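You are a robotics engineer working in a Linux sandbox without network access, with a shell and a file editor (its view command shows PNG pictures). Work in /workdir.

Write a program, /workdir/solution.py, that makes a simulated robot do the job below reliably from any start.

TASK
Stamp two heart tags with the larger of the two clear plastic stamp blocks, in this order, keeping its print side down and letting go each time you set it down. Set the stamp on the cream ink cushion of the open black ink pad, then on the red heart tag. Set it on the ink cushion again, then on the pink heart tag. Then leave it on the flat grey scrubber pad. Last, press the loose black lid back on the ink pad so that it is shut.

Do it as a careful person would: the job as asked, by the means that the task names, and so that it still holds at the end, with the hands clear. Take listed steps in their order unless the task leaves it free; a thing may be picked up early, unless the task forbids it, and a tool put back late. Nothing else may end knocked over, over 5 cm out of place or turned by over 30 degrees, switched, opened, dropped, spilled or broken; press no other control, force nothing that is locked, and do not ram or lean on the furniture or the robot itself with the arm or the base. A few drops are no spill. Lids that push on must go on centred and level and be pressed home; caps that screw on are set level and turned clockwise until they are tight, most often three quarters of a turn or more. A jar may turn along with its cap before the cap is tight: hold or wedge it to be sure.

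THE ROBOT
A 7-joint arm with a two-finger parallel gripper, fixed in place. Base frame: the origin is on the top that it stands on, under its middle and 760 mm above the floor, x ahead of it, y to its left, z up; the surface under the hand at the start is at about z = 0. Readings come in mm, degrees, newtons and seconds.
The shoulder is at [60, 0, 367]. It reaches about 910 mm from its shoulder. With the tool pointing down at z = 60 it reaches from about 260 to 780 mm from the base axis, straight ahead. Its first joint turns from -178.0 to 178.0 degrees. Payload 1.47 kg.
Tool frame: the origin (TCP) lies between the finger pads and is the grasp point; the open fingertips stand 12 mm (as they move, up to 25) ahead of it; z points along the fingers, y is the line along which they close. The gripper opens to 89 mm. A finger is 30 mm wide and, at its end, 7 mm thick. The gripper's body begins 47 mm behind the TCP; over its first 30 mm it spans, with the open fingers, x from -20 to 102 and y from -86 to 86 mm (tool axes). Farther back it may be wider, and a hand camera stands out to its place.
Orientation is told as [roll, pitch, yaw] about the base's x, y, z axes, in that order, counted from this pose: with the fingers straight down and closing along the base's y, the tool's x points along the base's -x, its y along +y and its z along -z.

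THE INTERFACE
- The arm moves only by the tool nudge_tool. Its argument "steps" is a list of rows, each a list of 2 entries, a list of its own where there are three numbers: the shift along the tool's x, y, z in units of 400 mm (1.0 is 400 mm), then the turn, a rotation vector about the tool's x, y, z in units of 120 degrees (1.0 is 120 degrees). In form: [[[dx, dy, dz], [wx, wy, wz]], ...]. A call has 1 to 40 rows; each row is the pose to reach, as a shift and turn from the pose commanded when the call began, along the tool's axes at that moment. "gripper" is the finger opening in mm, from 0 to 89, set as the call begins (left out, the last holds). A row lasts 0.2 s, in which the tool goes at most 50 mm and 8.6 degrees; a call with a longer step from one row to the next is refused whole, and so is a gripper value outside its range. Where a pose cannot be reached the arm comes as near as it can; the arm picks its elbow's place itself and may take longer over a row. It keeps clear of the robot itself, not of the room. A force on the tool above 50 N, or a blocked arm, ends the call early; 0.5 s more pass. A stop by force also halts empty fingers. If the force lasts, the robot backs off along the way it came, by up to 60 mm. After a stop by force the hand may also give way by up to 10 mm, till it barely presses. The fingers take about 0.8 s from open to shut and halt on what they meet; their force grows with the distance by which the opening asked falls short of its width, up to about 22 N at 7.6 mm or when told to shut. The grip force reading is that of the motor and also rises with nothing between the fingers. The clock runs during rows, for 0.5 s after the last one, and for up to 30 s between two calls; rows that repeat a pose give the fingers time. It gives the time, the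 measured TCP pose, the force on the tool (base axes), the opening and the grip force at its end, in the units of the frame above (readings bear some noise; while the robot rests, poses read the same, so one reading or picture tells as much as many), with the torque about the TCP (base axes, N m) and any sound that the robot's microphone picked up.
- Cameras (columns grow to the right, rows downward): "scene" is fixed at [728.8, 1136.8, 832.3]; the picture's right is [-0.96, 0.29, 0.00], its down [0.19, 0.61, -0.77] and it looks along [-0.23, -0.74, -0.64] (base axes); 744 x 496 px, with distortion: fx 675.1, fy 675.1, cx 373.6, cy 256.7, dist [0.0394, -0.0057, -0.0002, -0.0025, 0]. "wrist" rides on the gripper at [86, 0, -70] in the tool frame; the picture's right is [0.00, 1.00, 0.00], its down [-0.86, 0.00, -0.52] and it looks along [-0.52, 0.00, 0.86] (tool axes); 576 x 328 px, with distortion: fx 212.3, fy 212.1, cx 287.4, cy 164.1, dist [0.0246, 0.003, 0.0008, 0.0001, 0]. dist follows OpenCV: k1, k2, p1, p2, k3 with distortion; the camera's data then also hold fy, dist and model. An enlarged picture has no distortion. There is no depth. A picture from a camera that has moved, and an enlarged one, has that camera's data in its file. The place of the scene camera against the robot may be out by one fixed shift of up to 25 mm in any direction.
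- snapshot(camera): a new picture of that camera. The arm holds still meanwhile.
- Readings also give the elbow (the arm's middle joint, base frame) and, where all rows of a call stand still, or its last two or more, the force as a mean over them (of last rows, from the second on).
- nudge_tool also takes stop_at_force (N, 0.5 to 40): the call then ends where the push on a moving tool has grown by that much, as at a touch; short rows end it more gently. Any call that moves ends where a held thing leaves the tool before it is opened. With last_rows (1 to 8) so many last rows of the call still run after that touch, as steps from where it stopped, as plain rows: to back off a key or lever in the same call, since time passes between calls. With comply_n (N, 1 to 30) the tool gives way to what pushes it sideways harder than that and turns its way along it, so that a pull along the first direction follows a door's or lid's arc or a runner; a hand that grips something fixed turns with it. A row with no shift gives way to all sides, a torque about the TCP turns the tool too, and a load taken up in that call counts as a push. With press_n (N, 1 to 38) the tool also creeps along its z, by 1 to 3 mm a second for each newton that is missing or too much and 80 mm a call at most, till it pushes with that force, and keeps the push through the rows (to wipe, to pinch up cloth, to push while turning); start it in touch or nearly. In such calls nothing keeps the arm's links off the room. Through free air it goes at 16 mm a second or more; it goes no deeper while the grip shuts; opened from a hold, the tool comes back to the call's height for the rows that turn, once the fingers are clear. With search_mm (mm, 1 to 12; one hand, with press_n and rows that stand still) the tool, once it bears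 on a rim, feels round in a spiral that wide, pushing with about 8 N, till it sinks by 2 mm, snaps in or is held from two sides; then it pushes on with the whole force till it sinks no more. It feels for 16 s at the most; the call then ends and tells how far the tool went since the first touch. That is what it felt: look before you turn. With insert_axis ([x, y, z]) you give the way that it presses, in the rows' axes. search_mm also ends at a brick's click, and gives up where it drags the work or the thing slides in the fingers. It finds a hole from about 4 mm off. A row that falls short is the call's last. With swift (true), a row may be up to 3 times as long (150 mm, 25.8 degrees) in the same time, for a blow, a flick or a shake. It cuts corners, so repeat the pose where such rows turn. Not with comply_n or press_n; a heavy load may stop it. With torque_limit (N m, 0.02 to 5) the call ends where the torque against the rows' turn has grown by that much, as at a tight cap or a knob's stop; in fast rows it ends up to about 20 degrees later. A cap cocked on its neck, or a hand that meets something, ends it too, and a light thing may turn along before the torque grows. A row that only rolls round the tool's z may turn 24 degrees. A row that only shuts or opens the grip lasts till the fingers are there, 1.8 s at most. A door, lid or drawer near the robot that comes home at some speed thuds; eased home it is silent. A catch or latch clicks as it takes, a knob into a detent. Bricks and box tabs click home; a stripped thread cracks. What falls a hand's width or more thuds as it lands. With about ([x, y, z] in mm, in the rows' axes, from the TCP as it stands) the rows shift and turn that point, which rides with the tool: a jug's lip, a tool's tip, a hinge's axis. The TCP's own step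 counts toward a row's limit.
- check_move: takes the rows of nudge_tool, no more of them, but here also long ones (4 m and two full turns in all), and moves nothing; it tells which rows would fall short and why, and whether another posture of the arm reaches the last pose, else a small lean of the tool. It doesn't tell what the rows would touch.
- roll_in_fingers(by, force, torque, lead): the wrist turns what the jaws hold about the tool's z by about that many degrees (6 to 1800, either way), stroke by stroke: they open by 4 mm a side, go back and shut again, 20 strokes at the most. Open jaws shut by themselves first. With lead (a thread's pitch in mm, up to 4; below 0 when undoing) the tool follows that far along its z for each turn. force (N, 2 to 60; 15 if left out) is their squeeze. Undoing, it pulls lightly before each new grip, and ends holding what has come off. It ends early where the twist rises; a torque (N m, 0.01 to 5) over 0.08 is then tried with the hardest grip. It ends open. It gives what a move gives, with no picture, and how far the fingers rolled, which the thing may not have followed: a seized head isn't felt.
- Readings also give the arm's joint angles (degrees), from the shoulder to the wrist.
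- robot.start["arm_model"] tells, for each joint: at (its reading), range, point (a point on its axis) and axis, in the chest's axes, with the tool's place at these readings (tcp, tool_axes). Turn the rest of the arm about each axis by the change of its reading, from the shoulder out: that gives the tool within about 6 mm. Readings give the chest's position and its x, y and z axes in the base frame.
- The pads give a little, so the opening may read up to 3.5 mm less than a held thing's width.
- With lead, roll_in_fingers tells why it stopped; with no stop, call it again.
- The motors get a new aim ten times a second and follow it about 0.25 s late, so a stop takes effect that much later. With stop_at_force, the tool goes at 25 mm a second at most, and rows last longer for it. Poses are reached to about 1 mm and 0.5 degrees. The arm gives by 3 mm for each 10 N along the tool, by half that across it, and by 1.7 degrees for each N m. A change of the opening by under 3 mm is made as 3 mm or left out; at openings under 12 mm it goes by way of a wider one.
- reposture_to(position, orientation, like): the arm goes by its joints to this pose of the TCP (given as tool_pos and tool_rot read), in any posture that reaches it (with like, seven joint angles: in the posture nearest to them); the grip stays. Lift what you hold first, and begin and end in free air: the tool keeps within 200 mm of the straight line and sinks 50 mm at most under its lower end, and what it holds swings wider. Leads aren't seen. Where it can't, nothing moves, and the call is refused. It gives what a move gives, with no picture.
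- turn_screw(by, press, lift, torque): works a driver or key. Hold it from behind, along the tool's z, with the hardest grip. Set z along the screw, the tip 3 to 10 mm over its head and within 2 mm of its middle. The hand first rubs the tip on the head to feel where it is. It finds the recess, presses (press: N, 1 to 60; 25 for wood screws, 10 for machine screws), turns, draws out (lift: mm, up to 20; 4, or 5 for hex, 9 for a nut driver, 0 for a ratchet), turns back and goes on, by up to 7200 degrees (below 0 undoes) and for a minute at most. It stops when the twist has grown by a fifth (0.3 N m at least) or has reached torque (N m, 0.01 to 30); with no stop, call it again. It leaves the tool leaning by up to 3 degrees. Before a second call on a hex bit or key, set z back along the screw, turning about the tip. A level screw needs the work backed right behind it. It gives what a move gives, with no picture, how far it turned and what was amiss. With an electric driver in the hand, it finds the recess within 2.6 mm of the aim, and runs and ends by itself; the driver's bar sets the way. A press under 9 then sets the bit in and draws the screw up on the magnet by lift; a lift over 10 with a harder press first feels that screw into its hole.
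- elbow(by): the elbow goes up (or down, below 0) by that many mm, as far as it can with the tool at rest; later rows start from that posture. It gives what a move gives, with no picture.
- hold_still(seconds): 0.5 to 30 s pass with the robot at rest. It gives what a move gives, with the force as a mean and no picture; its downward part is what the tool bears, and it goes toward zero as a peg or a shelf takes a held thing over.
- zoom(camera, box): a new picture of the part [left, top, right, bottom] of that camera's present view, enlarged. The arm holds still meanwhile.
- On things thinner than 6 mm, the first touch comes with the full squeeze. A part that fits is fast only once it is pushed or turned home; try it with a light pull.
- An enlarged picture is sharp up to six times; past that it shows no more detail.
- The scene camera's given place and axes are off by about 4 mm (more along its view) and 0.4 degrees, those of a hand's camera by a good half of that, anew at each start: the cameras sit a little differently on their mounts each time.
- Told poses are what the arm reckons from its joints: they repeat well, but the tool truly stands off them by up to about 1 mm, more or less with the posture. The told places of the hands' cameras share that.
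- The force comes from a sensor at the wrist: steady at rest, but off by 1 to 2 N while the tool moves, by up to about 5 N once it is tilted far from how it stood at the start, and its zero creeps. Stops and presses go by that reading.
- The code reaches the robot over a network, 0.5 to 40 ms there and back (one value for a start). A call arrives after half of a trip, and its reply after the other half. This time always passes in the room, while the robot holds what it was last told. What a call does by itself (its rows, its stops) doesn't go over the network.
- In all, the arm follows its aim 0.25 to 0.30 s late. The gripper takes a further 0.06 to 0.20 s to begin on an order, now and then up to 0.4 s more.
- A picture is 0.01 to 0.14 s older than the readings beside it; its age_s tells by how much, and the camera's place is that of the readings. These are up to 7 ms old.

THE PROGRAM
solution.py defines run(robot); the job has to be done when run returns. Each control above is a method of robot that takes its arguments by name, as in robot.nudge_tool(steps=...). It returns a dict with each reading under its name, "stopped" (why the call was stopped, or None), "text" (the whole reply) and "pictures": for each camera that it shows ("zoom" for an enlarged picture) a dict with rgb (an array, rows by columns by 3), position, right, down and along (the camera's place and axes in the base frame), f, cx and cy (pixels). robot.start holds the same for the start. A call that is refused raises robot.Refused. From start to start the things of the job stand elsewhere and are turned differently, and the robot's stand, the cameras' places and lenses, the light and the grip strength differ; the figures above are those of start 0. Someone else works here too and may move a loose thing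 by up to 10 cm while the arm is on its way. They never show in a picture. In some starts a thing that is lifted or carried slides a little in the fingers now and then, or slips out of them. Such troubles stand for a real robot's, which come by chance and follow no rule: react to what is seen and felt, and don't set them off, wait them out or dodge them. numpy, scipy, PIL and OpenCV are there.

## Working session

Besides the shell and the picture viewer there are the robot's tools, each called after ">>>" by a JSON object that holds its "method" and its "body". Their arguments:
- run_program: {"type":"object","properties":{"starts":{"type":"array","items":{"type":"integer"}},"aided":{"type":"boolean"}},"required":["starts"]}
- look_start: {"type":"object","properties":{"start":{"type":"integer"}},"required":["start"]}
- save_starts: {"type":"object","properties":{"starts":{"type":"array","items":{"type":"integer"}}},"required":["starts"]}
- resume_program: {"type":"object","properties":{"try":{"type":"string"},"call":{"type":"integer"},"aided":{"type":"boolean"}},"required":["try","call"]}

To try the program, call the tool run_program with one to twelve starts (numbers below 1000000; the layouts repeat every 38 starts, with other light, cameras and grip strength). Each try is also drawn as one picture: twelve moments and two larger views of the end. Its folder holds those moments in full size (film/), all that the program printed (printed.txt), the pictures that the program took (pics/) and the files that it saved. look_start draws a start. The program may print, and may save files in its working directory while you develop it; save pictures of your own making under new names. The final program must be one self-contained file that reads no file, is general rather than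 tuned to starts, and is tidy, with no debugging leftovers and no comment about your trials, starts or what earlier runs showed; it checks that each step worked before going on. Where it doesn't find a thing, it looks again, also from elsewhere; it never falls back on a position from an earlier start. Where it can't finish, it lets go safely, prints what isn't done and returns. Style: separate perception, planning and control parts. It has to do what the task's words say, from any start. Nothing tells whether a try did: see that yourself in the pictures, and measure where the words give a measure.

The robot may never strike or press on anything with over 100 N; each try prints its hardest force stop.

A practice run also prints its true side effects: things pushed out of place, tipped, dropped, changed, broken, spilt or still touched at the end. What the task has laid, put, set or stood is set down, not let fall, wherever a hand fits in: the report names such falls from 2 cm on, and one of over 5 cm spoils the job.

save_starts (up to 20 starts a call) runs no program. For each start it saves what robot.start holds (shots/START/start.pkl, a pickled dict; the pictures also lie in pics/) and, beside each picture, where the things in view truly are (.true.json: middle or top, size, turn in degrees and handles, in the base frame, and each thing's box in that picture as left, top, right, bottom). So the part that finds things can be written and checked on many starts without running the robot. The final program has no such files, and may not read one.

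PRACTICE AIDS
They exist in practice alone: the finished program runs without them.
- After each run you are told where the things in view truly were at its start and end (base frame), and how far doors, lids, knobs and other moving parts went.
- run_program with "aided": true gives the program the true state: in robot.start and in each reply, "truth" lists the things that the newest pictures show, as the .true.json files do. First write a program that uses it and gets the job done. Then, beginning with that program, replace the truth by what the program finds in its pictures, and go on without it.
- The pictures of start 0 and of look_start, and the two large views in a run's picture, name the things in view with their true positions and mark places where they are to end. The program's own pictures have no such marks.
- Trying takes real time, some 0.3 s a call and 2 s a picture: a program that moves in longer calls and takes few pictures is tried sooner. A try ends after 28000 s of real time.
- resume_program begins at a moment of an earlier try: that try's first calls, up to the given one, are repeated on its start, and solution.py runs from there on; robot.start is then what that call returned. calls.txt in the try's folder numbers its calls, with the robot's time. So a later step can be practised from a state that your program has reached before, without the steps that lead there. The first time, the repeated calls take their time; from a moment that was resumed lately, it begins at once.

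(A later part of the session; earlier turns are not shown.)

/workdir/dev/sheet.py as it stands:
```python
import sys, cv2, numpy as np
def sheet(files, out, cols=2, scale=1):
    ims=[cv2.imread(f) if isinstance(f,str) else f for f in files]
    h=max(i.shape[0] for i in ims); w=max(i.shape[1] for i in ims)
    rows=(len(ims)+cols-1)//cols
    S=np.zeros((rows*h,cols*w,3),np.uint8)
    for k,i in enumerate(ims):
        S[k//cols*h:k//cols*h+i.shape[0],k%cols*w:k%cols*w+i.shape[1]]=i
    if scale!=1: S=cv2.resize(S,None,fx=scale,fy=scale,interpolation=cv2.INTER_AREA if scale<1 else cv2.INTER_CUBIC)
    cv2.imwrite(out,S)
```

View /workdir/dev/b.png

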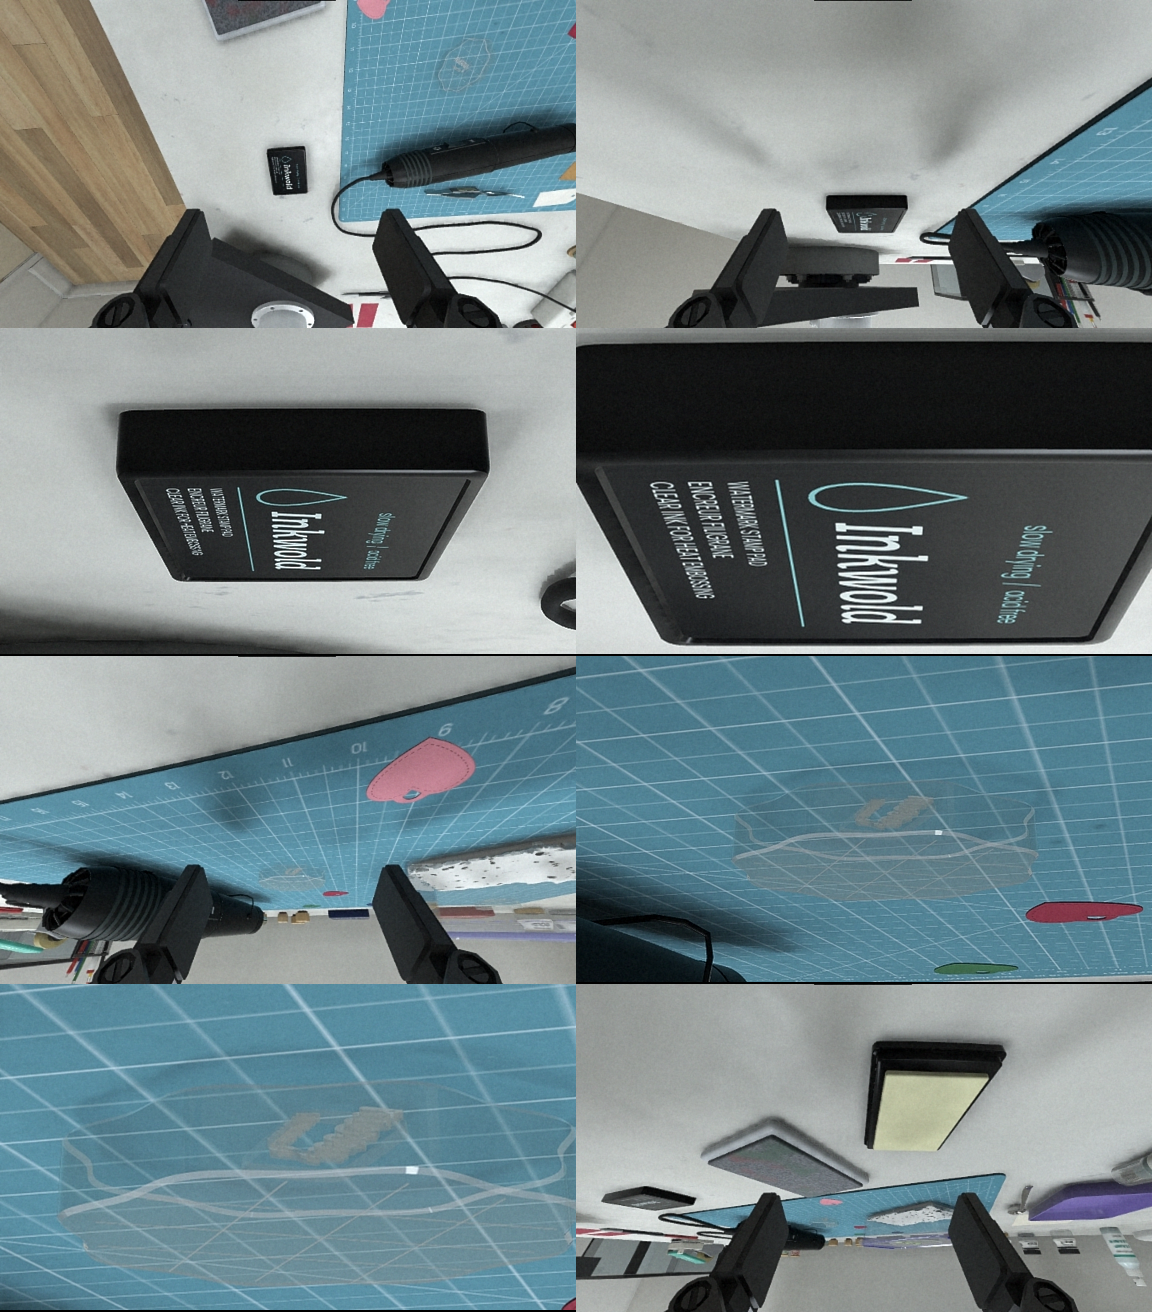

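```bash
cd /workdir; grep -o "stopped in row.*" runs/004_start0/printed.txt | head -1; cat > dev/plate.py <<'E'
import pickle,numpy as np,cv2
def ray(i,u,v):
    p=pickle.load(open(f'shots/{i}/start.pkl','rb'))['pictures']['scene']
    K=np.array([[p['f'],0,p['cx']],[0,p['fy'],p['cy']],[0,0,1]])
    x,y=cv2.undistortPoints(np.array([[[u,v]]],float),K,p['dist'])[0,0]
    return p['position'],x*p['right']+y*p['down']+p['along']
def tri(obs):
    A=np.zeros((3,3));b=np.zeros(3)
    for o in obs:
        c,d=ray(*o); d=d/np.linalg.norm(d); M=np.eye(3)-np.outer(d,d); A+=M;b+=M@c
    return np.linalg.solve(A,b).round()
print('front-left',tri([(6,468,165),(7,506,347),(13,349,127),(15,461,380),(8,526,183),(2,479,428)]))
print('front-right',tri([(6,279,130),(13,131,136),(8,455,70),(7,588,195)]))
print('back-left',tri([(6,499,96),(7,696,438),(8,659,149),(13,342,49)]))
d=pickle.load(open(f'shots/0/start.pkl','rb'))['arm_model']
from scipy.spatial.transform import Rotation as Rot
P=np.array(d['point']+[d['tcp']]);A=np.array(d['axis']);T=np.array(d['tool_axes']).T
for j in range(7):
    R=Rot.from_rotvec(-np.radians(d['at'][j])*A[j]/np.linalg.norm(A[j])).as_matrix()
    P[j+1:]=(P[j+1:]-P[j])@R.T+P[j]; A[j+1:]=A[j+1:]@R.T; T=R@T
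print(P.round(1));print(A.round(3));print(T.round(3))
E
python3 dev/plate.py
```

```text
stopped in row 12: the force on the tool changed by as much as was asked; the commanded pose now lies on the row's line, as far along as the tool got
front-left [134. 223. 113.]
front-right [ 127. -133.  114.]
back-left [-133.  218.  124.]
[[ 60.    0.    0. ]
 [ 60.    0.    0. ]
 [ 60.   -0.  293. ]
 [112.5  -0.  293. ]
 [ 35.   -0.  635.5]
 [ 35.   -0.  635.5]
 [-40.9  -0.  732.5]
 [-40.9  -0.  882.3]]
[[ 0.  0.  1.]
 [ 0.  1.  0.]
 [-0.  0.  1.]
 [ 0.  1.  0.]
 [-0. -0.  1.]
 [ 0.  1.  0.]
 [ 0. -0.  1.]]
[[-1. -0.  0.]
 [ 0. -1. -0.]
 [ 0. -0.  1.]]
```

```bash
cd /workdir; cat > dev/lib0.py <<'E'
import numpy as np, pickle, json, cv2
from scipy.spatial.transform import Rotation as Rot
R0=np.diag([-1.,1,-1])
def pose_of(r):
    return np.array(r['tool_pos'],float), Rot.from_euler('xyz',r['tool_rot'],degrees=True).as_matrix()@R0
def rot(yaw,pitch=0):
    return Rot.from_euler('ZY',[yaw,pitch],degrees=True).as_matrix()@R0
def az(c): return np.degrees(np.arctan2(c[1],c[0]-60))
class Arm:
    def __init__(s,robot):
        s.r=robot; s.last=robot.start; s.p,s.R=pose_of(robot.start); s.goalR=s.R
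    def rows(s,p,R,step=45,ang=8):
        d=s.R.T@(np.array(p,float)-s.p); w=Rot.from_matrix(s.R.T@R).as_rotvec(degrees=True)
        n=int(max(1,np.ceil(np.linalg.norm(d)/step),np.ceil(np.linalg.norm(w)/ang)))
        return [[list(d*k/n/400),list(w*k/n/120)] for k in range(1,n+1)]
    def note(s,what,r):
        s.last=r; s.p,s.R=pose_of(r)
        print(what,'->',r['time_s'],r['tool_pos'],r['tool_rot'],'F',r['wrist_force'],r['torque'],'g',r['grip_width'],r['grasp_force'],np.round(r['joint angles']),(r['stopped'] or '')[:150],{k:v for k,v in r.items() if 'sound' in k or 'hear' in k})
        return r
    def go(s,p,R=None,step=45,hold=0,**kw):
        R=s.goalR if R is None else R; s.goalR=R
        rows=s.rows(p,R,step); rows+=rows[-1:]*hold
        return s.note(f'go {np.round(p,1)} {kw}',s.r.nudge_tool(steps=rows,**kw))
    def still(s,n=4,**kw):
        return s.note(f'still {kw}',s.r.nudge_tool(steps=[[[0,0,0],[0,0,0]]]*n,**kw))
    def posture(s,p,yaw):
        s.goalR=rot(yaw); a=az(p)
        return s.note('posture',s.r.reposture_to(position=list(p),orientation=[0,0,yaw],like=[a,15,0,120,0,45,(a-yaw)%360-180]))
    def check(s,p,R):
        return s.r.check_move(steps=s.rows(p,R,200,45))
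    def zoom(s,cam,c,half,name=None):
        pic=s.last['pictures'][cam] if cam in s.last.get('pictures',{}) else None
        if pic is None:
            s.last=s.r.snapshot(camera=cam); pic=s.last['pictures'][cam]
        d=np.array(c,float)-pic['position']; z=d@pic['along']
        u=pic['cx']+pic['f']*(d@pic['right'])/z; v=pic['cy']+pic['f']*(d@pic['down'])/z
        h=half*pic['f']/z
        r=s.r.zoom(camera=cam,box=[int(u-h*1.3),int(v-h),int(u+h*1.3),int(v+h)])
        return r['pictures']['zoom']
def truth(r,name):
    return [x for x in r['truth'] if x['name']==name]
E
cat dev/lib0.py > solution.py; cat >> solution.py <<'E'
def run(robot):
    a=Arm(robot)
    T={n:truth(robot.start,n)[0] for n in ['large clear stamp','watermark ink pad','stamp scrubber','ink pad lid']}
    st=np.array(T['large clear stamp']['centre']); pad=np.array(T['watermark ink pad']['centre']); scr=np.array(T['stamp scrubber']['centre']); lid=np.array(T['ink pad lid']['centre'])
    red,pink=[np.array(t['centre']) for t in truth(robot.start,'heart tag')[:2]]
    yaw=T['large clear stamp']['yaw']+22.5
    yaw=-160+(yaw+160+22.5)%45-22.5
    a.posture([450,200,230],-150)
    R=rot(yaw)
    cur=st.copy(); cur[2]=3
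    for tgt,top in [(pad,14),(red,3.3),(scr,14)]:
        a.go([*cur[:2],90],R,gripper=78)
        a.zoom('wrist',cur+[0,0,13],45)
        a.go([*cur[:2],cur[2]+40]); a.go([*cur[:2],cur[2]+24],stop_at_force=4)
        a.still(gripper=50)
        a.go([*cur[:2],cur[2]+50],step=15)
        a.zoom('wrist',cur+[0,0,13+26],45)
        a.go([*cur[:2],100])
        a.go([*tgt[:2],100]); a.zoom('wrist',[*tgt[:2],top],55)
        a.go([*tgt[:2],top+34]); a.go([*tgt[:2],top+20],step=2,stop_at_force=3)
        a.still(gripper=78)
        cur=np.array([*tgt[:2],top]); a.go([*cur[:2],90])
    a.zoom('wrist',cur+[0,0,13],45)
    R=rot(-135)
    a.go([*lid[:2],120],R,gripper=82); a.go([*lid[:2],80]); a.zoom('wrist',lid,55)
    a.go([*lid[:2],35]); a.go([*lid[:2],22.5],stop_at_force=4); a.still(gripper=50)
    a.go([*lid[:2],60],step=15); a.zoom('wrist',lid+[0,0,40],55)
    a.go([*lid[:2],90]); R=rot(T['watermark ink pad']['yaw'])
    a.go([*pad[:2],90],R); a.zoom('wrist',pad,55)
    a.go([*pad[:2],45]); a.go([*pad[:2],40]); a.zoom('wrist',pad,55)
    a.go([*pad[:2],20],step=1,stop_at_force=4)
    a.zoom('scene',pad,60)
    a.go([*pad[:2],20],step=1,stop_at_force=8)
    a.zoom('scene',pad,60)
    a.still(gripper=80); a.go([*pad[:2],80]); a.zoom('wrist',pad,55);a.zoom('scene',pad,60)
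    a.go([*pad[:2],55],gripper=10,hold=3)
    a.go([*pad[:2],25],step=1,stop_at_force=3)
    for k in range(6):
        r=a.go(a.p+[0,0,-1.5],step=1); print(r['text'][-200:] if 'click' in r['text'] else '')
    a.go([*pad[:2],100]); a.zoom('wrist',pad,55);a.zoom('scene',pad,60)
E
```

```text
(no output)
```

>>> {"method": "run_program", "body": {"starts": [0], "aided": true}}

```text
start 0: the program ran to its end; ended at 86 s after 97 calls; force stops 0; side effects: none; picture: runs/005_start0/film.png
truly, at the start (base frame, mm): large clear stamp middle [564.0, 109.0, 10.0], turned -78.0 degrees; watermark ink pad middle [529.0, 502.0, 7.0], turned -69.0 degrees; heart tag middle [678.0, 38.0, 3.0], turned -114.0 degrees; heart tag middle [538.0, 254.0, 3.0], turned -135.0 degrees; stamp scrubber middle [469.0, 372.0, 7.0], turned 144.0 degrees; ink pad lid middle [290.0, 177.0, 6.0], turned -135.0 degrees; heat tool switch middle [496.0, 32.0, 32.0], turned to -0.0 degrees (shut 0.0, open -22.0)
truly, at the end (base frame, mm): large clear stamp middle [681.0, 41.0, 10.0], turned -78.0 degrees; watermark ink pad middle [528.0, 502.0, 7.0], turned -69.0 degrees; heart tag middle [678.0, 38.0, 3.0], turned -114.0 degrees; heart tag middle [538.0, 254.0, 3.0], turned -135.0 degrees; stamp scrubber middle [470.0, 372.0, 7.0], turned 144.0 degrees; ink pad lid middle [528.0, 502.0, 12.0], turned -68.0 degrees; anti-static powder brush middle [750.0, 562.0, 15.0], turned -135.0 degrees; brush cap middle [773.0, 513.0, 11.0], turned -136.0 degrees; left powder box latch middle [735.0, 326.0, 51.0], turned to -0.0 degrees (shut 0.0, open 100.0); powder box lid middle [706.0, 238.0, 55.0], turned -108.0 degrees; embossing powder box middle [706.0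, 238.0, 29.0], turned -108.0 degrees; teaspoon middle [806.0, 382.0, 7.0], turned -43.0 degrees; powder tray middle [873.0, 428.0, 10.0], turned -49.0 degrees; right powder box latch middle [676.0, 150.0, 51.0], turned to -0.0 degrees (shut 0.0, open 100.0)
truly, parts that move: heat tool switch turns from 0 (shut) to -22 (open) degrees: -0 at the start, -0 to -0 on the way, -0 at the end; right powder box latch turns from 0 (shut) to 100 (open) degrees: -0 at the start, -0 to -0 on the way, -0 at the end; wire stand turns from 0 (shut) to 62 (open) degrees: -0 at the start, -0 to -0 on the way, -0 at the end; left powder box latch turns from 0 (shut) to 100 (open) degrees: -0 at the start, -0 to -0 on the way, -0 at the end; tweezer arm turns from 0 (shut) to 4 (open) degrees: -0 at the start, -0 to -0 on the way, -0 at the end
5.  58. -18.  54. -56.] stopped in row 15: the force on the tool changed by as much as was asked; the commanded pose now lies on the row's line, as far along as the tool got {}
go [529. 502.  20.] {'stop_at_force': 8} -> 70.0 [529.5, 502.5, 27.9] [0.0, 0.2, -68.7] F [-0.4, 0.4, 0.9] [-0.01, 0.01, 0.01] g 65.3 21.5 [ 38.  70.  15.  58. -18.  54. -57.] stopped in row 9: the force on the tool changed by as much as was asked; the commanded pose now lies on the row's line, as far along as the tool got {'heard': 'snap'}
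still {'gripper': 80} -> 71.8 [529.6, 502.5, 27.9] [0.0, 0.2, -68.7] F [0.0, 0.4, -0.2] [-0.05, -0.01, 0.0] g 80.3 0.0 [ 38.  70.  15.  58. -18.  54. -57.]  {}
go [529. 502.  80.] {} -> 73.5 [528.6, 502.1, 78.6] [0.2, -0.3, -69.1] F [0.1, 0.5, 0.2] [-0.08, 0.0, 0.0] g 80.0 0.0 [ 38.  64.  16.  61. -17.  57. -56.]  {}
go [529. 502.  55.] {'gripper': 10} -> 75.6 [528.7, 502.0, 56.1] [-0.1, 0.1, -69.0] F [-0.1, 0.5, -0.2] [-0.08, -0.02, 0.0] g 10.4 0.0 [ 38.  67.  16.  60. -17.  55. -56.]  {}
go [529. 502.  25.] {'stop_at_force': 3} -> 79.8 [529.7, 502.4, 41.9] [-0.1, 0.1, -69.0] F [-0.3, 0.0, 0.9] [-0.02, -0.06, 0.0] g 10.4 0.0 [ 38.  69.  15.  59. -18.  55. -56.] stopped in row 18: the force on the tool changed by as much as was asked; the commanded pose now lies on the row's line, as far along as the tool got {}
go [529.7 502.4  40.4] {} -> 80.7 [529.8, 502.5, 41.8] [-0.1, 0.1, -69.0] F [-0.3, 0.0, 2.2] [-0.06, -0.02, 0.0] g 10.4 0.1 [ 38.  69.  15.  59. -18.  55. -56.]  {}

go [529.8 502.5  40.3] {} -> 81.6 [529.8, 502.5, 41.7] [0.0, 0.2, -69.0] F [-0.8, 0.0, 4.3] [-0.06, -0.01, 0.01] g 10.4 0.0 [ 38.  68.  15.  59. -18.  54. -56.]  {}

go [529.8 502.5  40.2] {} -> 82.5 [530.1, 502.8, 41.7] [0.2, -0.4, -69.0] F [-1.8, 0.1, 6.4] [-0.03, 0.03, 0.01] g 10.4 0.1 [ 39.  69.  15.  59. -18.  55. -56.]  {}

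go [530.1 502.8  40.2] {} -> 83.5 [530.4, 503.1, 41.7] [0.1, 0.1, -69.0] F [-1.8, -1.6, 9.0] [-0.11, -0.01, 0.0] g 10.4 0.0 [ 38.  69.  15.  58. -18.  55. -56.]  {}

go [530.4 503.1  40.2] {} -> 84.4 [531.2, 503.7, 41.5] [0.1, 0.1, -69.0] F [-1.5, -1.5, 8.9] [-0.15, 0.0, 0.0] g 10.4 0.0 [ 38.  69.  15.  58. -18.  55. -57.]  {}

go [531.2 503.7  40. ] {} -> 85.3 [531.5, 504.0, 41.4] [0.3, 0.2, -69.0] F [-1.0, -0.5, 11.6] [-0.12, 0.03, 0.01] g 10.4 0.0 [ 38.  69.  15.  58. -18.  54. -56.]  {}

go [529. 502. 100.] {} -> 86.4 [527.2, 500.6, 91.5] [-0.6, -0.3, -69.0] F [0.0, 0.2, -0.1] [-0.03, 0.0, 0.0] g 10.4 0.1 [ 38.  63.  16.  61. -17.  59. -57.]  {}
```

```bash
cd /workdir; cut -c1-215 runs/005_start0/printed.txt | head -52; ls runs/005_start0/pics/*zoom.png | wc -l; python3 -c "
import sys,glob; sys.path.insert(0,'dev')
from sheet import *
f=sorted(glob.glob('runs/005_start0/pics/*zoom.png'))
sheet(f[:12],'dev/a.png',3,0.9);sheet(f[12:],'dev/b.png',3,0.7)
"
```

```text
posture -> 2.9 [450.1, 200.1, 230.1] [-0.1, 0.0, -150.1] F [0.1, -0.3, -0.5] [0.04, 0.02, 0.0] g 88.8 0.1 [ 31.   2.  -4. 132.   0.  46.  -3.]  {}
go [564. 109.  90.] {'gripper': 78} -> 4.5 [563.9, 108.8, 89.8] [-0.1, -0.1, -145.5] F [0.0, -0.6, 0.4] [0.08, 0.01, 0.01] g 78.1 0.1 [ 14.  31.  -2. 118.   2.  31. -24.]  {}
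go [564. 109.  43.] {} -> 5.5 [564.6, 108.6, 43.6] [0.1, 0.1, -145.6] F [0.5, -0.5, 0.7] [0.05, 0.05, -0.01] g 78.1 0.1 [ 14.  38.  -2. 116.   2.  26. -24.]  {}
go [564. 109.  27.] {'stop_at_force': 4} -> 6.7 [563.8, 109.0, 26.8] [0.2, 0.1, -145.5] F [0.1, 0.1, 0.0] [-0.02, 0.0, 0.01] g 78.1 0.0 [ 14.  40.  -2. 116.   2.  24. -24.]  {}
still {'gripper': 50} -> 8.4 [563.8, 109.0, 26.9] [0.2, 0.1, -145.5] F [0.1, -0.1, 0.2] [0.01, 0.01, 0.0] g 60.0 20.2 [ 14.  40.  -2. 116.   2.  24. -24.]  {}
go [564. 109.  53.] {} -> 9.3 [564.1, 109.6, 52.5] [-0.1, -0.1, -145.5] F [0.0, 0.3, -0.5] [-0.04, 0.0, 0.0] g 60.0 19.9 [ 14.  37.  -1. 117.   2.  27. -24.]  {}
go [564. 109. 100.] {} -> 10.4 [564.2, 109.0, 100.8] [-0.1, 0.0, -145.6] F [-0.1, 0.0, -0.3] [0.0, -0.02, 0.0] g 60.0 19.5 [ 14.  30.  -2. 118.   2.  32. -23.]  {}
go [529. 502. 100.] {} -> 12.9 [526.8, 501.4, 99.2] [0.1, 0.3, -145.2] F [0.7, 0.2, 0.0] [-0.01, 0.09, 0.0] g 60.0 19.9 [47. 60.  1. 64. -1. 56. 13.]  {}
go [529. 502.  48.] {} -> 13.9 [528.9, 502.1, 48.2] [0.0, -0.2, -145.6] F [0.0, 0.0, -0.8] [-0.01, 0.01, -0.01] g 60.0 19.8 [46. 67.  1. 60. -1. 54. 13.]  {}
go [529. 502.  34.] {'stop_at_force': 3} -> 16.0 [529.1, 501.9, 37.9] [0.0, -0.2, -145.7] F [0.1, 0.1, 0.2] [0.0, -0.01, 0.01] g 60.0 20.2 [46. 68.  1. 59. -1. 53. 13.] stopped in row 8: the force on the tool change
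still {'gripper': 78} -> 17.5 [529.1, 501.9, 37.9] [0.0, -0.2, -145.7] F [0.2, -0.1, 0.1] [0.0, 0.02, 0.0] g 78.1 0.1 [46. 68.  1. 59. -1. 53. 13.]  {}
go [529. 502.  90.] {} -> 18.6 [528.7, 501.6, 89.7] [0.0, 0.1, -145.2] F [0.3, -0.1, 0.3] [0.02, 0.04, 0.01] g 78.1 0.1 [46. 61.  1. 62. -1. 56. 13.]  {}
go [529. 502.  90.] {'gripper': 78} -> 19.3 [529.3, 502.7, 90.8] [0.0, 0.1, -145.7] F [0.0, 0.4, 0.1] [-0.05, 0.0, 0.0] g 78.1 0.0 [46. 62.  1. 62. -1. 57. 13.]  {}
go [529. 502.  54.] {} -> 20.1 [530.0, 503.1, 57.4] [0.1, 0.2, -145.2] F [0.6, 0.4, 1.3] [-0.04, 0.05, 0.01] g 78.1 0.4 [46. 66.  1. 60. -2. 54. 13.]  {}
go [529. 502.  38.] {'stop_at_force': 4} -> 21.4 [527.3, 500.6, 33.5] [-0.1, -0.3, -145.4] F [0.3, -0.1, -0.3] [0.01, 0.03, 0.01] g 78.1 0.0 [46. 68.  1. 60. -1. 53. 13.]  {}
still {'gripper': 50} -> 23.1 [527.8, 501.1, 35.4] [0.0, -0.2, -145.4] F [0.1, -0.5, 2.4] [0.04, -0.03, 0.0] g 60.0 19.5 [46. 68.  1. 60. -1. 53. 13.]  {}
go [529. 502.  64.] {} -> 24.0 [528.9, 500.9, 62.4] [-0.1, -0.2, -145.9] F [0.0, 0.2, -0.4] [-0.02, -0.01, -0.01] g 60.0 19.7 [46. 64.  1. 61. -1. 55. 13.]  {}
go [529. 502. 100.] {} -> 25.5 [529.0, 501.7, 99.3] [-0.1, -0.1, -145.4] F [0.0, 0.1, -0.2] [-0.02, -0.01, 0.0] g 60.0 19.2 [46. 60.  2. 62. -1. 58. 13.]  {}
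go [678.  38. 100.] {} -> 29.0 [678.7, 40.1, 101.4] [0.3, 0.1, -145.3] F [0.0, 0.1, -0.4] [-0.01, -0.01, 0.0] g 59.5 19.7 [  4.  46.  -0.  89.   0.  45. -31.]  {}
go [678.   38.   37.3] {} -> 30.7 [677.6, 37.1, 37.4] [-0.3, 0.1, -145.8] F [0.0, 0.1, -0.4] [-0.02, 0.0, 0.0] g 59.5 19.1 [  4.  53.  -1.  87.   2.  39. -32.]  {}
go [678.   38.   23.3] {'stop_at_force': 3} -> 32.8 [678.6, 37.8, 24.4] [0.0, 0.3, -145.3] F [-0.6, 0.0, 2.2] [0.01, 0.01, 0.02] g 59.5 19.2 [  4.  55.  -1.  87.   2.  38. -32.]  {}
still {'gripper': 78} -> 34.5 [678.5, 37.8, 22.7] [0.3, -0.1, -145.3] F [0.1, 0.1, 0.1] [-0.01, 0.01, 0.0] g 78.1 0.1 [  5.  55.  -2.  87.   2.  38. -32.]  {}
go [678.  38.  90.] {} -> 35.6 [677.3, 38.2, 89.9] [-0.1, 0.2, -145.3] F [0.0, 0.1, 0.2] [-0.02, -0.01, 0.0] g 77.6 0.1 [  5.  47.  -1.  90.   2.  44. -32.]  {}
go [678.  38.  90.] {'gripper': 78} -> 36.3 [678.6, 37.8, 90.0] [-0.1, 0.2, -145.8] F [-0.3, 0.1, -0.1] [-0.02, -0.03, 0.0] g 78.1 0.1 [  5.  47.  -1.  89.   2.  44. -32.]  {}
go [678.   38.   43.3] {} -> 37.3 [678.1, 38.1, 44.3] [0.0, -0.3, -145.2] F [0.4, 0.0, 0.2] [0.0, 0.03, -0.01] g 78.1 0.1 [  5.  53.  -1.  87.   1.  40. -32.]  {}
go [678.   38.   27.3] {'stop_at_force': 4} -> 38.5 [678.4, 37.8, 26.7] [0.0, -0.3, -145.8] F [0.0, 0.2, 0.0] [-0.03, -0.01, 0.0] g 77.6 0.1 [  5.  55.  -1.  86.   2.  39. -32.]  {}
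still {'gripper': 50} -> 40.2 [677.9, 37.9, 26.9] [0.0, -0.3, -145.7] F [0.3, 0.3, 1.1] [-0.01, 0.01, 0.0] g 60.0 20.3 [  5.  55.  -1.  86.   2.  39. -32.]  {}
go [678.   38.   53.3] {} -> 41.3 [677.5, 38.1, 52.8] [0.0, 0.2, -145.8] F [0.0, -0.1, 0.1] [0.02, 0.0, 0.0] g 49.6 0.0 [  4.  51.  -1.  89.   2.  40. -32.] stopped in row 2: the held thing left the tool; the comman
go [678.  38. 100.] {} -> 42.4 [677.7, 37.5, 100.0] [0.0, 0.3, -145.8] F [0.0, 0.5, 0.4] [-0.08, 0.0, 0.0] g 49.6 0.0 [  4.  46.  -1.  90.   1.  44. -32.]  {}
go [469. 372. 100.] {} -> 44.8 [468.1, 370.8, 100.3] [0.2, -0.3, -145.2] F [0.3, 0.1, 0.2] [-0.04, 0.02, 0.0] g 49.6 0.1 [ 40.  35.   3. 108.  -3.  37.  10.]  {}
go [469. 372.  48.] {} -> 45.9 [468.0, 372.7, 47.6] [-0.3, -0.1, -145.6] F [-0.1, 0.0, -0.1] [-0.01, -0.02, 0.0] g 49.6 0.1 [ 39.  42.   3. 107.  -3.  31.  10.]  {}
go [469. 372.  34.] {'stop_at_force': 3} -> 48.0 [469.4, 372.6, 36.6] [0.1, 0.1, -145.6] F [0.1, 0.2, 0.2] [0.0, -0.01, 0.0] g 49.9 0.3 [ 40.  44.   2. 107.  -4.  30.  10.] stopped in row 7: the force on the tool ch
still {'gripper': 78} -> 49.7 [469.4, 372.6, 36.6] [0.1, 0.1, -145.6] F [0.1, 0.1, -0.1] [-0.01, 0.01, 0.0] g 78.1 0.0 [ 40.  44.   2. 107.  -4.  30.  10.]  {}
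go [469. 372.  90.] {} -> 50.7 [468.4, 371.5, 90.0] [-0.1, 0.0, -145.2] F [0.1, 0.4, -0.1] [-0.06, 0.01, 0.0] g 78.1 0.1 [ 39.  36.   3. 109.  -3.  35.  10.]  {}
go [290. 177. 120.] {'gripper': 82} -> 52.6 [289.3, 176.9, 120.0] [0.3, 0.1, -135.3] F [-0.1, 0.0, 0.1] [0.0, -0.02, 0.0] g 81.9 0.1 [ 32.  -5.   6. 166.   1.  19.  -8.]  {}
go [290. 177.  80.] {} -> 53.3 [290.0, 177.7, 80.2] [-0.2, -0.3, -134.8] F [0.0, 0.2, 0.6] [-0.02, 0.0, 0.01] g 81.9 0.0 [ 31.   6.   6. 164.  -3.  10.  -6.]  {}
go [290. 177.  35.] {} -> 54.3 [291.1, 177.0, 34.8] [0.0, 0.2, -134.7] F [0.0, 0.1, 0.2] [-0.02, 0.0, 0.0] g 81.9 0.0 [ 36.  20.  -0. 162.  -8.  -2.  -2.]  {}
go [290.  177.   22.5] {'stop_at_force': 4} -> 55.5 [289.3, 176.3, 22.0] [0.0, 0.3, -135.3] F [0.1, 0.2, 0.0] [-0.03, 0.01, 0.0] g 81.9 0.1 [ 37.  23.  -2. 162.  -7.  -5.  -2.]  {}
still {'gripper': 50} -> 57.2 [289.4, 176.4, 22.1] [0.0, 0.3, -135.3] F [0.2, 0.1, -0.1] [-0.01, 0.02, 0.0] g 65.3 21.9 [ 37.  23.  -1. 162.  -7.  -5.  -2.]  {}
go [290. 177.  60.] {} -> 58.3 [290.1, 177.7, 60.2] [-0.1, -0.2, -135.2] F [0.1, -0.3, -0.3] [0.04, 0.0, 0.0] g 65.3 21.9 [ 33.  12.   3. 164.  -6.   5.  -2.]  {}
go [290. 177.  90.] {} -> 59.1 [289.9, 176.7, 90.7] [-0.2, -0.2, -134.8] F [-0.1, -0.1, -0.2] [0.01, -0.02, 0.0] g 65.3 21.6 [ 29.   3.   8. 165.  -2.  12.  -7.]  {}
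go [529. 502.  90.] {} -> 62.2 [529.1, 501.1, 90.7] [0.4, -0.2, -68.9] F [0.0, 0.2, -0.3] [-0.03, 0.0, 0.0] g 65.3 21.9 [ 38.  62.  16.  62. -17.  57. -56.]  {}
go [529. 502.  45.] {} -> 63.2 [529.3, 502.8, 45.5] [0.1, 0.1, -68.9] F [0.3, 0.5, -0.2] [-0.07, 0.04, 0.0] g 65.3 22.1 [ 38.  68.  15.  59. -18.  54. -56.]  {}
go [529. 502.  40.] {} -> 64.1 [528.3, 501.8, 39.1] [-0.3, -0.2, -69.2] F [-0.4, 0.4, -0.8] [-0.06, -0.06, 0.0] g 65.3 22.0 [ 39.  69.  15.  58. -18.  55. -56.]  {}
go [529. 502.  20.] {'stop_at_force': 4} -> 67.7 [529.3, 502.1, 29.4] [-0.2, 0.0, -69.2] F [-0.1, 0.7, 1.1] [-0.04, -0.02, 0.01] g 65.3 22.0 [ 39.  70.  15.  58. -18.  54. -56.] stopped in row 15: the force on the t
go [529. 502.  20.] {'stop_at_force': 8} -> 70.0 [529.5, 502.5, 27.9] [0.0, 0.2, -68.7] F [-0.4, 0.4, 0.9] [-0.01, 0.01, 0.01] g 65.3 21.5 [ 38.  70.  15.  58. -18.  54. -57.] stopped in row 9: the force on the tool
still {'gripper': 80} -> 71.8 [529.6, 502.5, 27.9] [0.0, 0.2, -68.7] F [0.0, 0.4, -0.2] [-0.05, -0.01, 0.0] g 80.3 0.0 [ 38.  70.  15.  58. -18.  54. -57.]  {}
go [529. 502.  80.] {} -> 73.5 [528.6, 502.1, 78.6] [0.2, -0.3, -69.1] F [0.1, 0.5, 0.2] [-0.08, 0.0, 0.0] g 80.0 0.0 [ 38.  64.  16.  61. -17.  57. -56.]  {}
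go [529. 502.  55.] {'gripper': 10} -> 75.6 [528.7, 502.0, 56.1] [-0.1, 0.1, -69.0] F [-0.1, 0.5, -0.2] [-0.08, -0.02, 0.0] g 10.4 0.0 [ 38.  67.  16.  60. -17.  55. -56.]  {}
go [529. 502.  25.] {'stop_at_force': 3} -> 79.8 [529.7, 502.4, 41.9] [-0.1, 0.1, -69.0] F [-0.3, 0.0, 0.9] [-0.02, -0.06, 0.0] g 10.4 0.0 [ 38.  69.  15.  59. -18.  55. -56.] stopped in row 18: the force on the too
go [529.7 502.4  40.4] {} -> 80.7 [529.8, 502.5, 41.8] [-0.1, 0.1, -69.0] F [-0.3, 0.0, 2.2] [-0.06, -0.02, 0.0] g 10.4 0.1 [ 38.  69.  15.  59. -18.  55. -56.]  {}

20
```

View /workdir/dev/a.png

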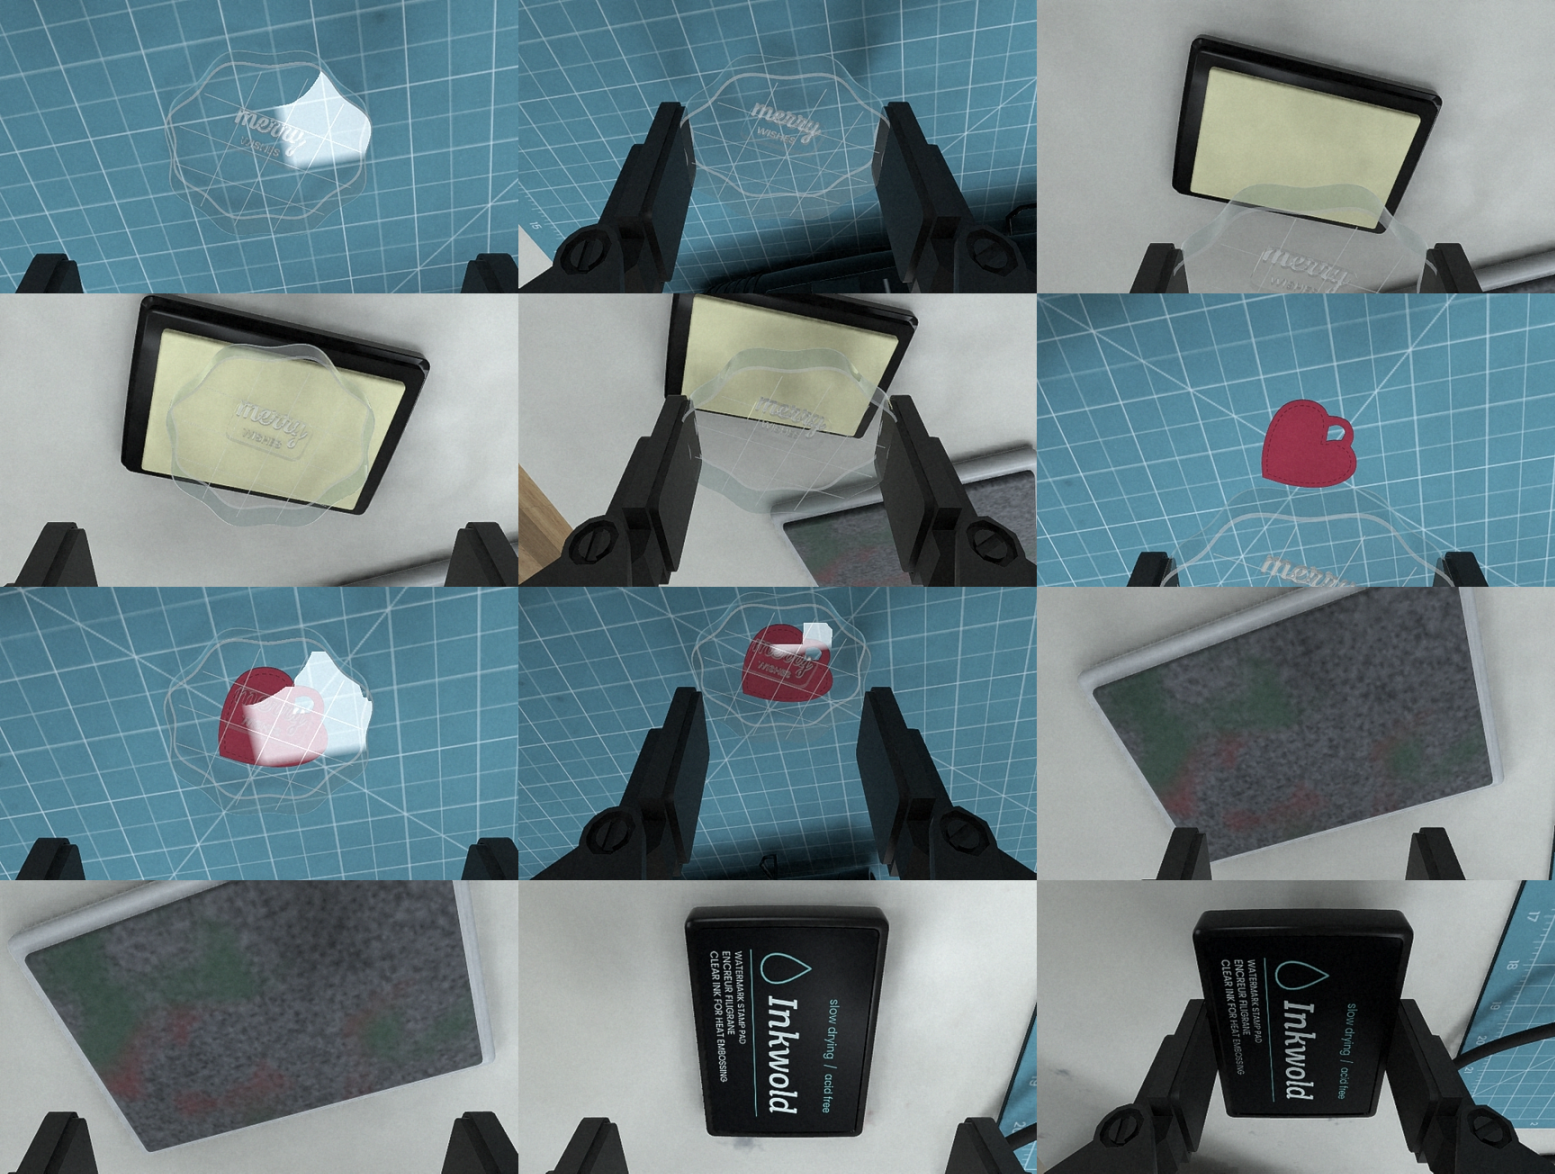

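View /workdir/dev/b.png

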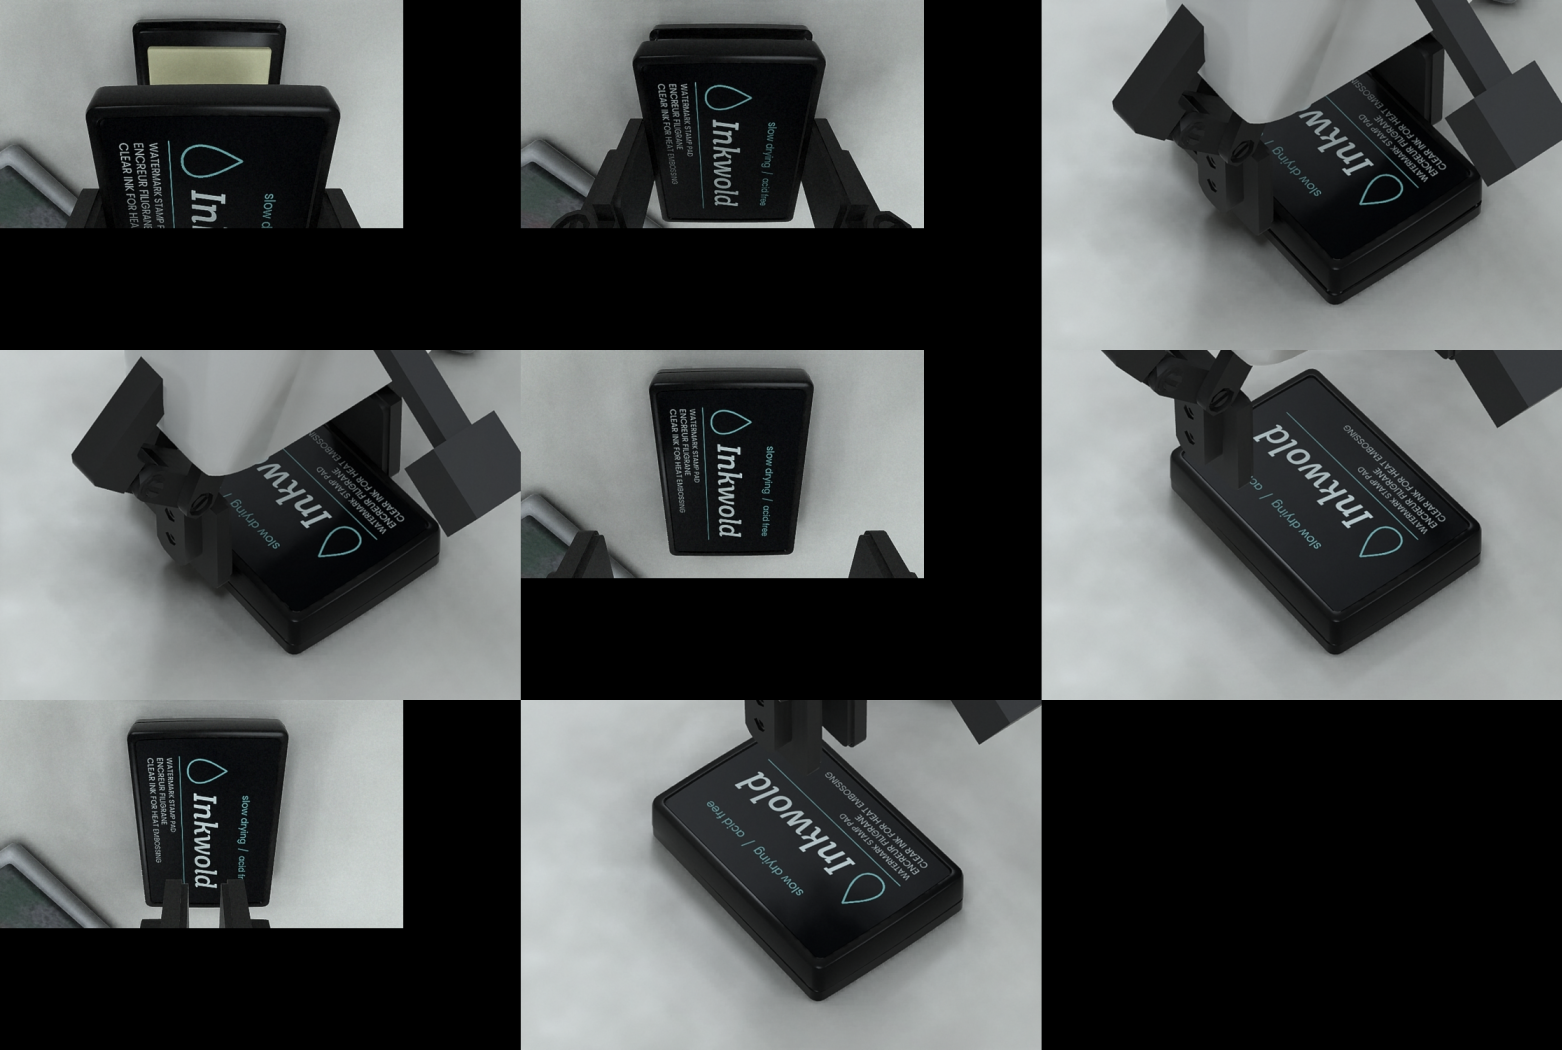

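```bash
cd /workdir; grep -E "^(6[0-9]|7[0-9]) " runs/005_start0/calls.txt | tr '\n' ';'; python3 - <<'E'
import re
s=open('dev/lib0.py').read()
s=s.replace("s.last=r; s.p,s.R=pose_of(r)\n","s.last=r; s.m,s.mR=pose_of(r)\n        if what=='posture': s.p,s.R=s.m,s.mR\n")
s=s.replace("""        return s.note(f'go {np.round(p,1)} {kw}',s.r.nudge_tool(steps=rows,**kw))
""","""        r=s.note(f'go {np.round(p,1)} {kw}',s.r.nudge_tool(steps=rows,**kw))
        p=np.array(p,float)
        if r['stopped']:
            d=(p-s.p)/np.linalg.norm(p-s.p); p=s.p+d*((s.m-s.p)@d)
        s.p,s.R=p,R
        return r
""")
open('dev/lib0.py','w').write(s)
E
cat dev/lib0.py > solution.py; cat >> solution.py <<'E'
def run(robot):
    a=Arm(robot)
    for dx,dy,dyaw in [(1.5,0,0),(-1.5,0,0),(0,1.5,0),(0,-1.5,0),(3,0,0),(-3,0,0),(0,3,0),(0,-3,0),(0,0,2),(0,0,-2),(0,0,4),(0,0,-4)]:
        R=rot(-69+dyaw); p=np.array([529,502,0])+dx*R[:,0]+dy*R[:,1]
        a.go([*p[:2],42],R,hold=2)
        print('TEST',dx,dy,dyaw)
        r=a.go([*p[:2],27],step=1,stop_at_force=3)
        print('   ',[(t['name'],t['centre'],t['yaw'],t['tilt']) for t in r['truth'] if 'ink' in t['name']])
        if r.get('heard'): break
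        a.go([*p[:2],42],step=5)
E
```

```text
60 55.5 s nudge_tool;61 57.2 s nudge_tool;62 58.3 s nudge_tool;63 58.3 s snapshot;64 58.3 s zoom;65 59.1 s nudge_tool;66 62.2 s nudge_tool;67 62.2 s snapshot;68 62.3 s zoom;69 63.2 s nudge_tool;70 64.1 s nudge_tool;71 64.1 s snapshot;72 64.1 s zoom;73 67.7 s nudge_tool;74 67.7 s snapshot;75 67.7 s zoom;76 70.0 s nudge_tool;77 70.0 s snapshot;78 70.0 s zoom;79 71.8 s nudge_tool;
```

>>> {"method": "resume_program", "body": {"try": "runs/005_start0", "call": 69, "aided": true}}

```text
start 0: the program ran to its end; ended at 124 s after 36 calls; force stops 0; side effects: watermark pad/cap is still touched; picture: runs/006_start0/film.png
truly, at the start (base frame, mm): large clear stamp middle [564.0, 109.0, 10.0], turned -78.0 degrees; watermark ink pad middle [529.0, 502.0, 7.0], turned -69.0 degrees; heart tag middle [678.0, 38.0, 3.0], turned -114.0 degrees; heart tag middle [538.0, 254.0, 3.0], turned -135.0 degrees; stamp scrubber middle [469.0, 372.0, 7.0], turned 144.0 degrees; ink pad lid middle [290.0, 177.0, 6.0], turned -135.0 degrees; heat tool switch middle [496.0, 32.0, 32.0], turned to -0.0 degrees (shut 0.0, open -22.0)
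truly, at the end (base frame, mm): large clear stamp middle [681.0, 41.0, 10.0], turned -78.0 degrees; watermark ink pad middle [532.0, 505.0, 7.0], turned -69.0 degrees; heart tag middle [678.0, 38.0, 3.0], turned -114.0 degrees; heart tag middle [538.0, 254.0, 3.0], turned -135.0 degrees; stamp scrubber middle [470.0, 372.0, 7.0], turned 144.0 degrees; ink pad lid middle [528.0, 502.0, 24.0], turned -73.0 degrees; anti-static powder brush middle [750.0, 562.0, 15.0], turned -135.0 degrees; brush cap middle [773.0, 513.0, 11.0], turned -136.0 degrees; left powder box latch middle [735.0, 326.0, 51.0], turned to -0.0 degrees (shut 0.0, open 100.0); powder box lid middle [706.0, 238.0, 55.0], turned -108.0 degrees; embossing powder box middle [706.0, 238.0, 29.0], turned -108.0 degrees; teaspoon middle [806.0, 382.0, 7.0], turned -43.0 degrees; powder tray middle [873.0, 428.0, 10.0], turned -49.0 degrees; right powder box latch middle [676.0, 150.0, 51.0], turned to -0.0 degrees (shut 0.0, open 100.0); craft mat middle [636.0, 71.0, 2.0], turned -135.0 degrees
truly, parts that move: heat tool switch turns from 0 (shut) to -22 (open) degrees: -0 at the start, -0 to -0 on the way, -0 at the end; right powder box latch turns from 0 (shut) to 100 (open) degrees: -0 at the start, -0 to -0 on the way, -0 at the end; wire stand turns from 0 (shut) to 62 (open) degrees: -0 at the start, -0 to -0 on the way, -0 at the end; left powder box latch turns from 0 (shut) to 100 (open) degrees: -0 at the start, -0 to -0 on the way, -0 at the end; tweezer arm turns from 0 (shut) to 4 (open) degrees: -0 at the start, -0 to -0 on the way, -0 at the end
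 [529. 502.  42.] {} -> 110.4 [528.4, 501.6, 41.5] [-0.2, -0.3, -67.4] F [0.0, 0.5, -0.3] [-0.08, 0.01, 0.0] g 65.3 21.5 [ 38.  69.  16.  59. -18.  55. -58.]  {}
go [529. 502.  42.] {} -> 111.5 [528.5, 501.4, 42.0] [-0.2, -0.3, -71.1] F [0.4, 0.2, -0.5] [-0.03, 0.05, 0.0] g 65.3 21.5 [ 39.  68.  15.  59. -17.  55. -54.]  {}
TEST 0 0 -2
go [529. 502.  27.] {'stop_at_force': 3} -> 114.3 [529.3, 501.5, 32.7] [-0.2, -0.2, -71.1] F [0.0, 0.2, 0.8] [-0.02, 0.0, 0.01] g 65.3 22.3 [ 39.  70.  15.  58. -17.  54. -54.] stopped in row 11: the force on the tool changed by as much as was asked; the commanded pose now lies on the row's line, as far along as the tool got {}
    [('watermark ink pad', [531.0, 504.0, 7.0], -69.0, 0), ('ink pad lid', [529.0, 502.0, 16.0], -71.0, 0)]
go [529. 502.  42.] {} -> 115.2 [528.3, 501.7, 41.7] [-0.2, -0.3, -71.1] F [-0.2, 0.3, -0.4] [-0.03, -0.03, 0.0] g 65.3 21.9 [ 39.  68.  15.  59. -17.  55. -54.]  {}
go [529. 502.  42.] {} -> 116.3 [528.0, 501.1, 41.4] [-0.2, -0.3, -65.4] F [0.1, 0.5, -0.2] [-0.07, 0.01, 0.0] g 64.8 21.3 [ 38.  68.  16.  59. -18.  55. -60.]  {}
TEST 0 0 4
go [529. 502.  27.] {'stop_at_force': 3} -> 118.6 [529.0, 501.7, 36.5] [-0.2, -0.2, -65.4] F [0.2, 0.2, 0.6] [-0.03, 0.02, 0.01] g 64.8 21.8 [ 38.  69.  16.  58. -18.  55. -60.] stopped in row 9: the force on the tool changed by as much as was asked; the commanded pose now lies on the row's line, as far along as the tool got {}
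    [('watermark ink pad', [531.0, 505.0, 7.0], -70.0, 0), ('ink pad lid', [529.0, 502.0, 20.0], -65.0, 0)]
go [529. 502.  42.] {} -> 119.5 [528.4, 501.6, 41.5] [-0.2, -0.3, -65.4] F [0.1, 0.6, -0.3] [-0.1, 0.02, 0.0] g 64.8 21.5 [ 38.  69.  16.  59. -18.  55. -60.]  {}
go [529. 502.  42.] {} -> 120.7 [528.3, 501.3, 41.9] [-0.2, -0.3, -72.8] F [0.0, 0.5, -0.5] [-0.08, -0.01, 0.0] g 64.8 21.7 [ 39.  68.  15.  59. -17.  55. -53.]  {}
TEST 0 0 -4
go [529. 502.  27.] {'stop_at_force': 3} -> 123.2 [529.2, 502.5, 36.1] [-0.2, -0.3, -73.3] F [-0.4, 0.0, 0.9] [-0.02, -0.04, -0.01] g 64.8 22.0 [ 39.  70.  14.  58. -17.  55. -52.] stopped in row 10: the force on the tool changed by as much as was asked; the commanded pose now lies on the row's line, as far along as the tool got {}
    [('watermark ink pad', [532.0, 505.0, 7.0], -69.0, 0), ('ink pad lid', [529.0, 503.0, 20.0], -73.0, 1)]
go [529. 502.  42.] {} -> 124.1 [528.1, 500.9, 40.8] [-0.3, -0.3, -73.3] F [0.0, 0.3, -0.2] [-0.05, 0.0, 0.0] g 64.8 22.4 [ 39.  68.  15.  59. -17.  55. -52.]  {}
```

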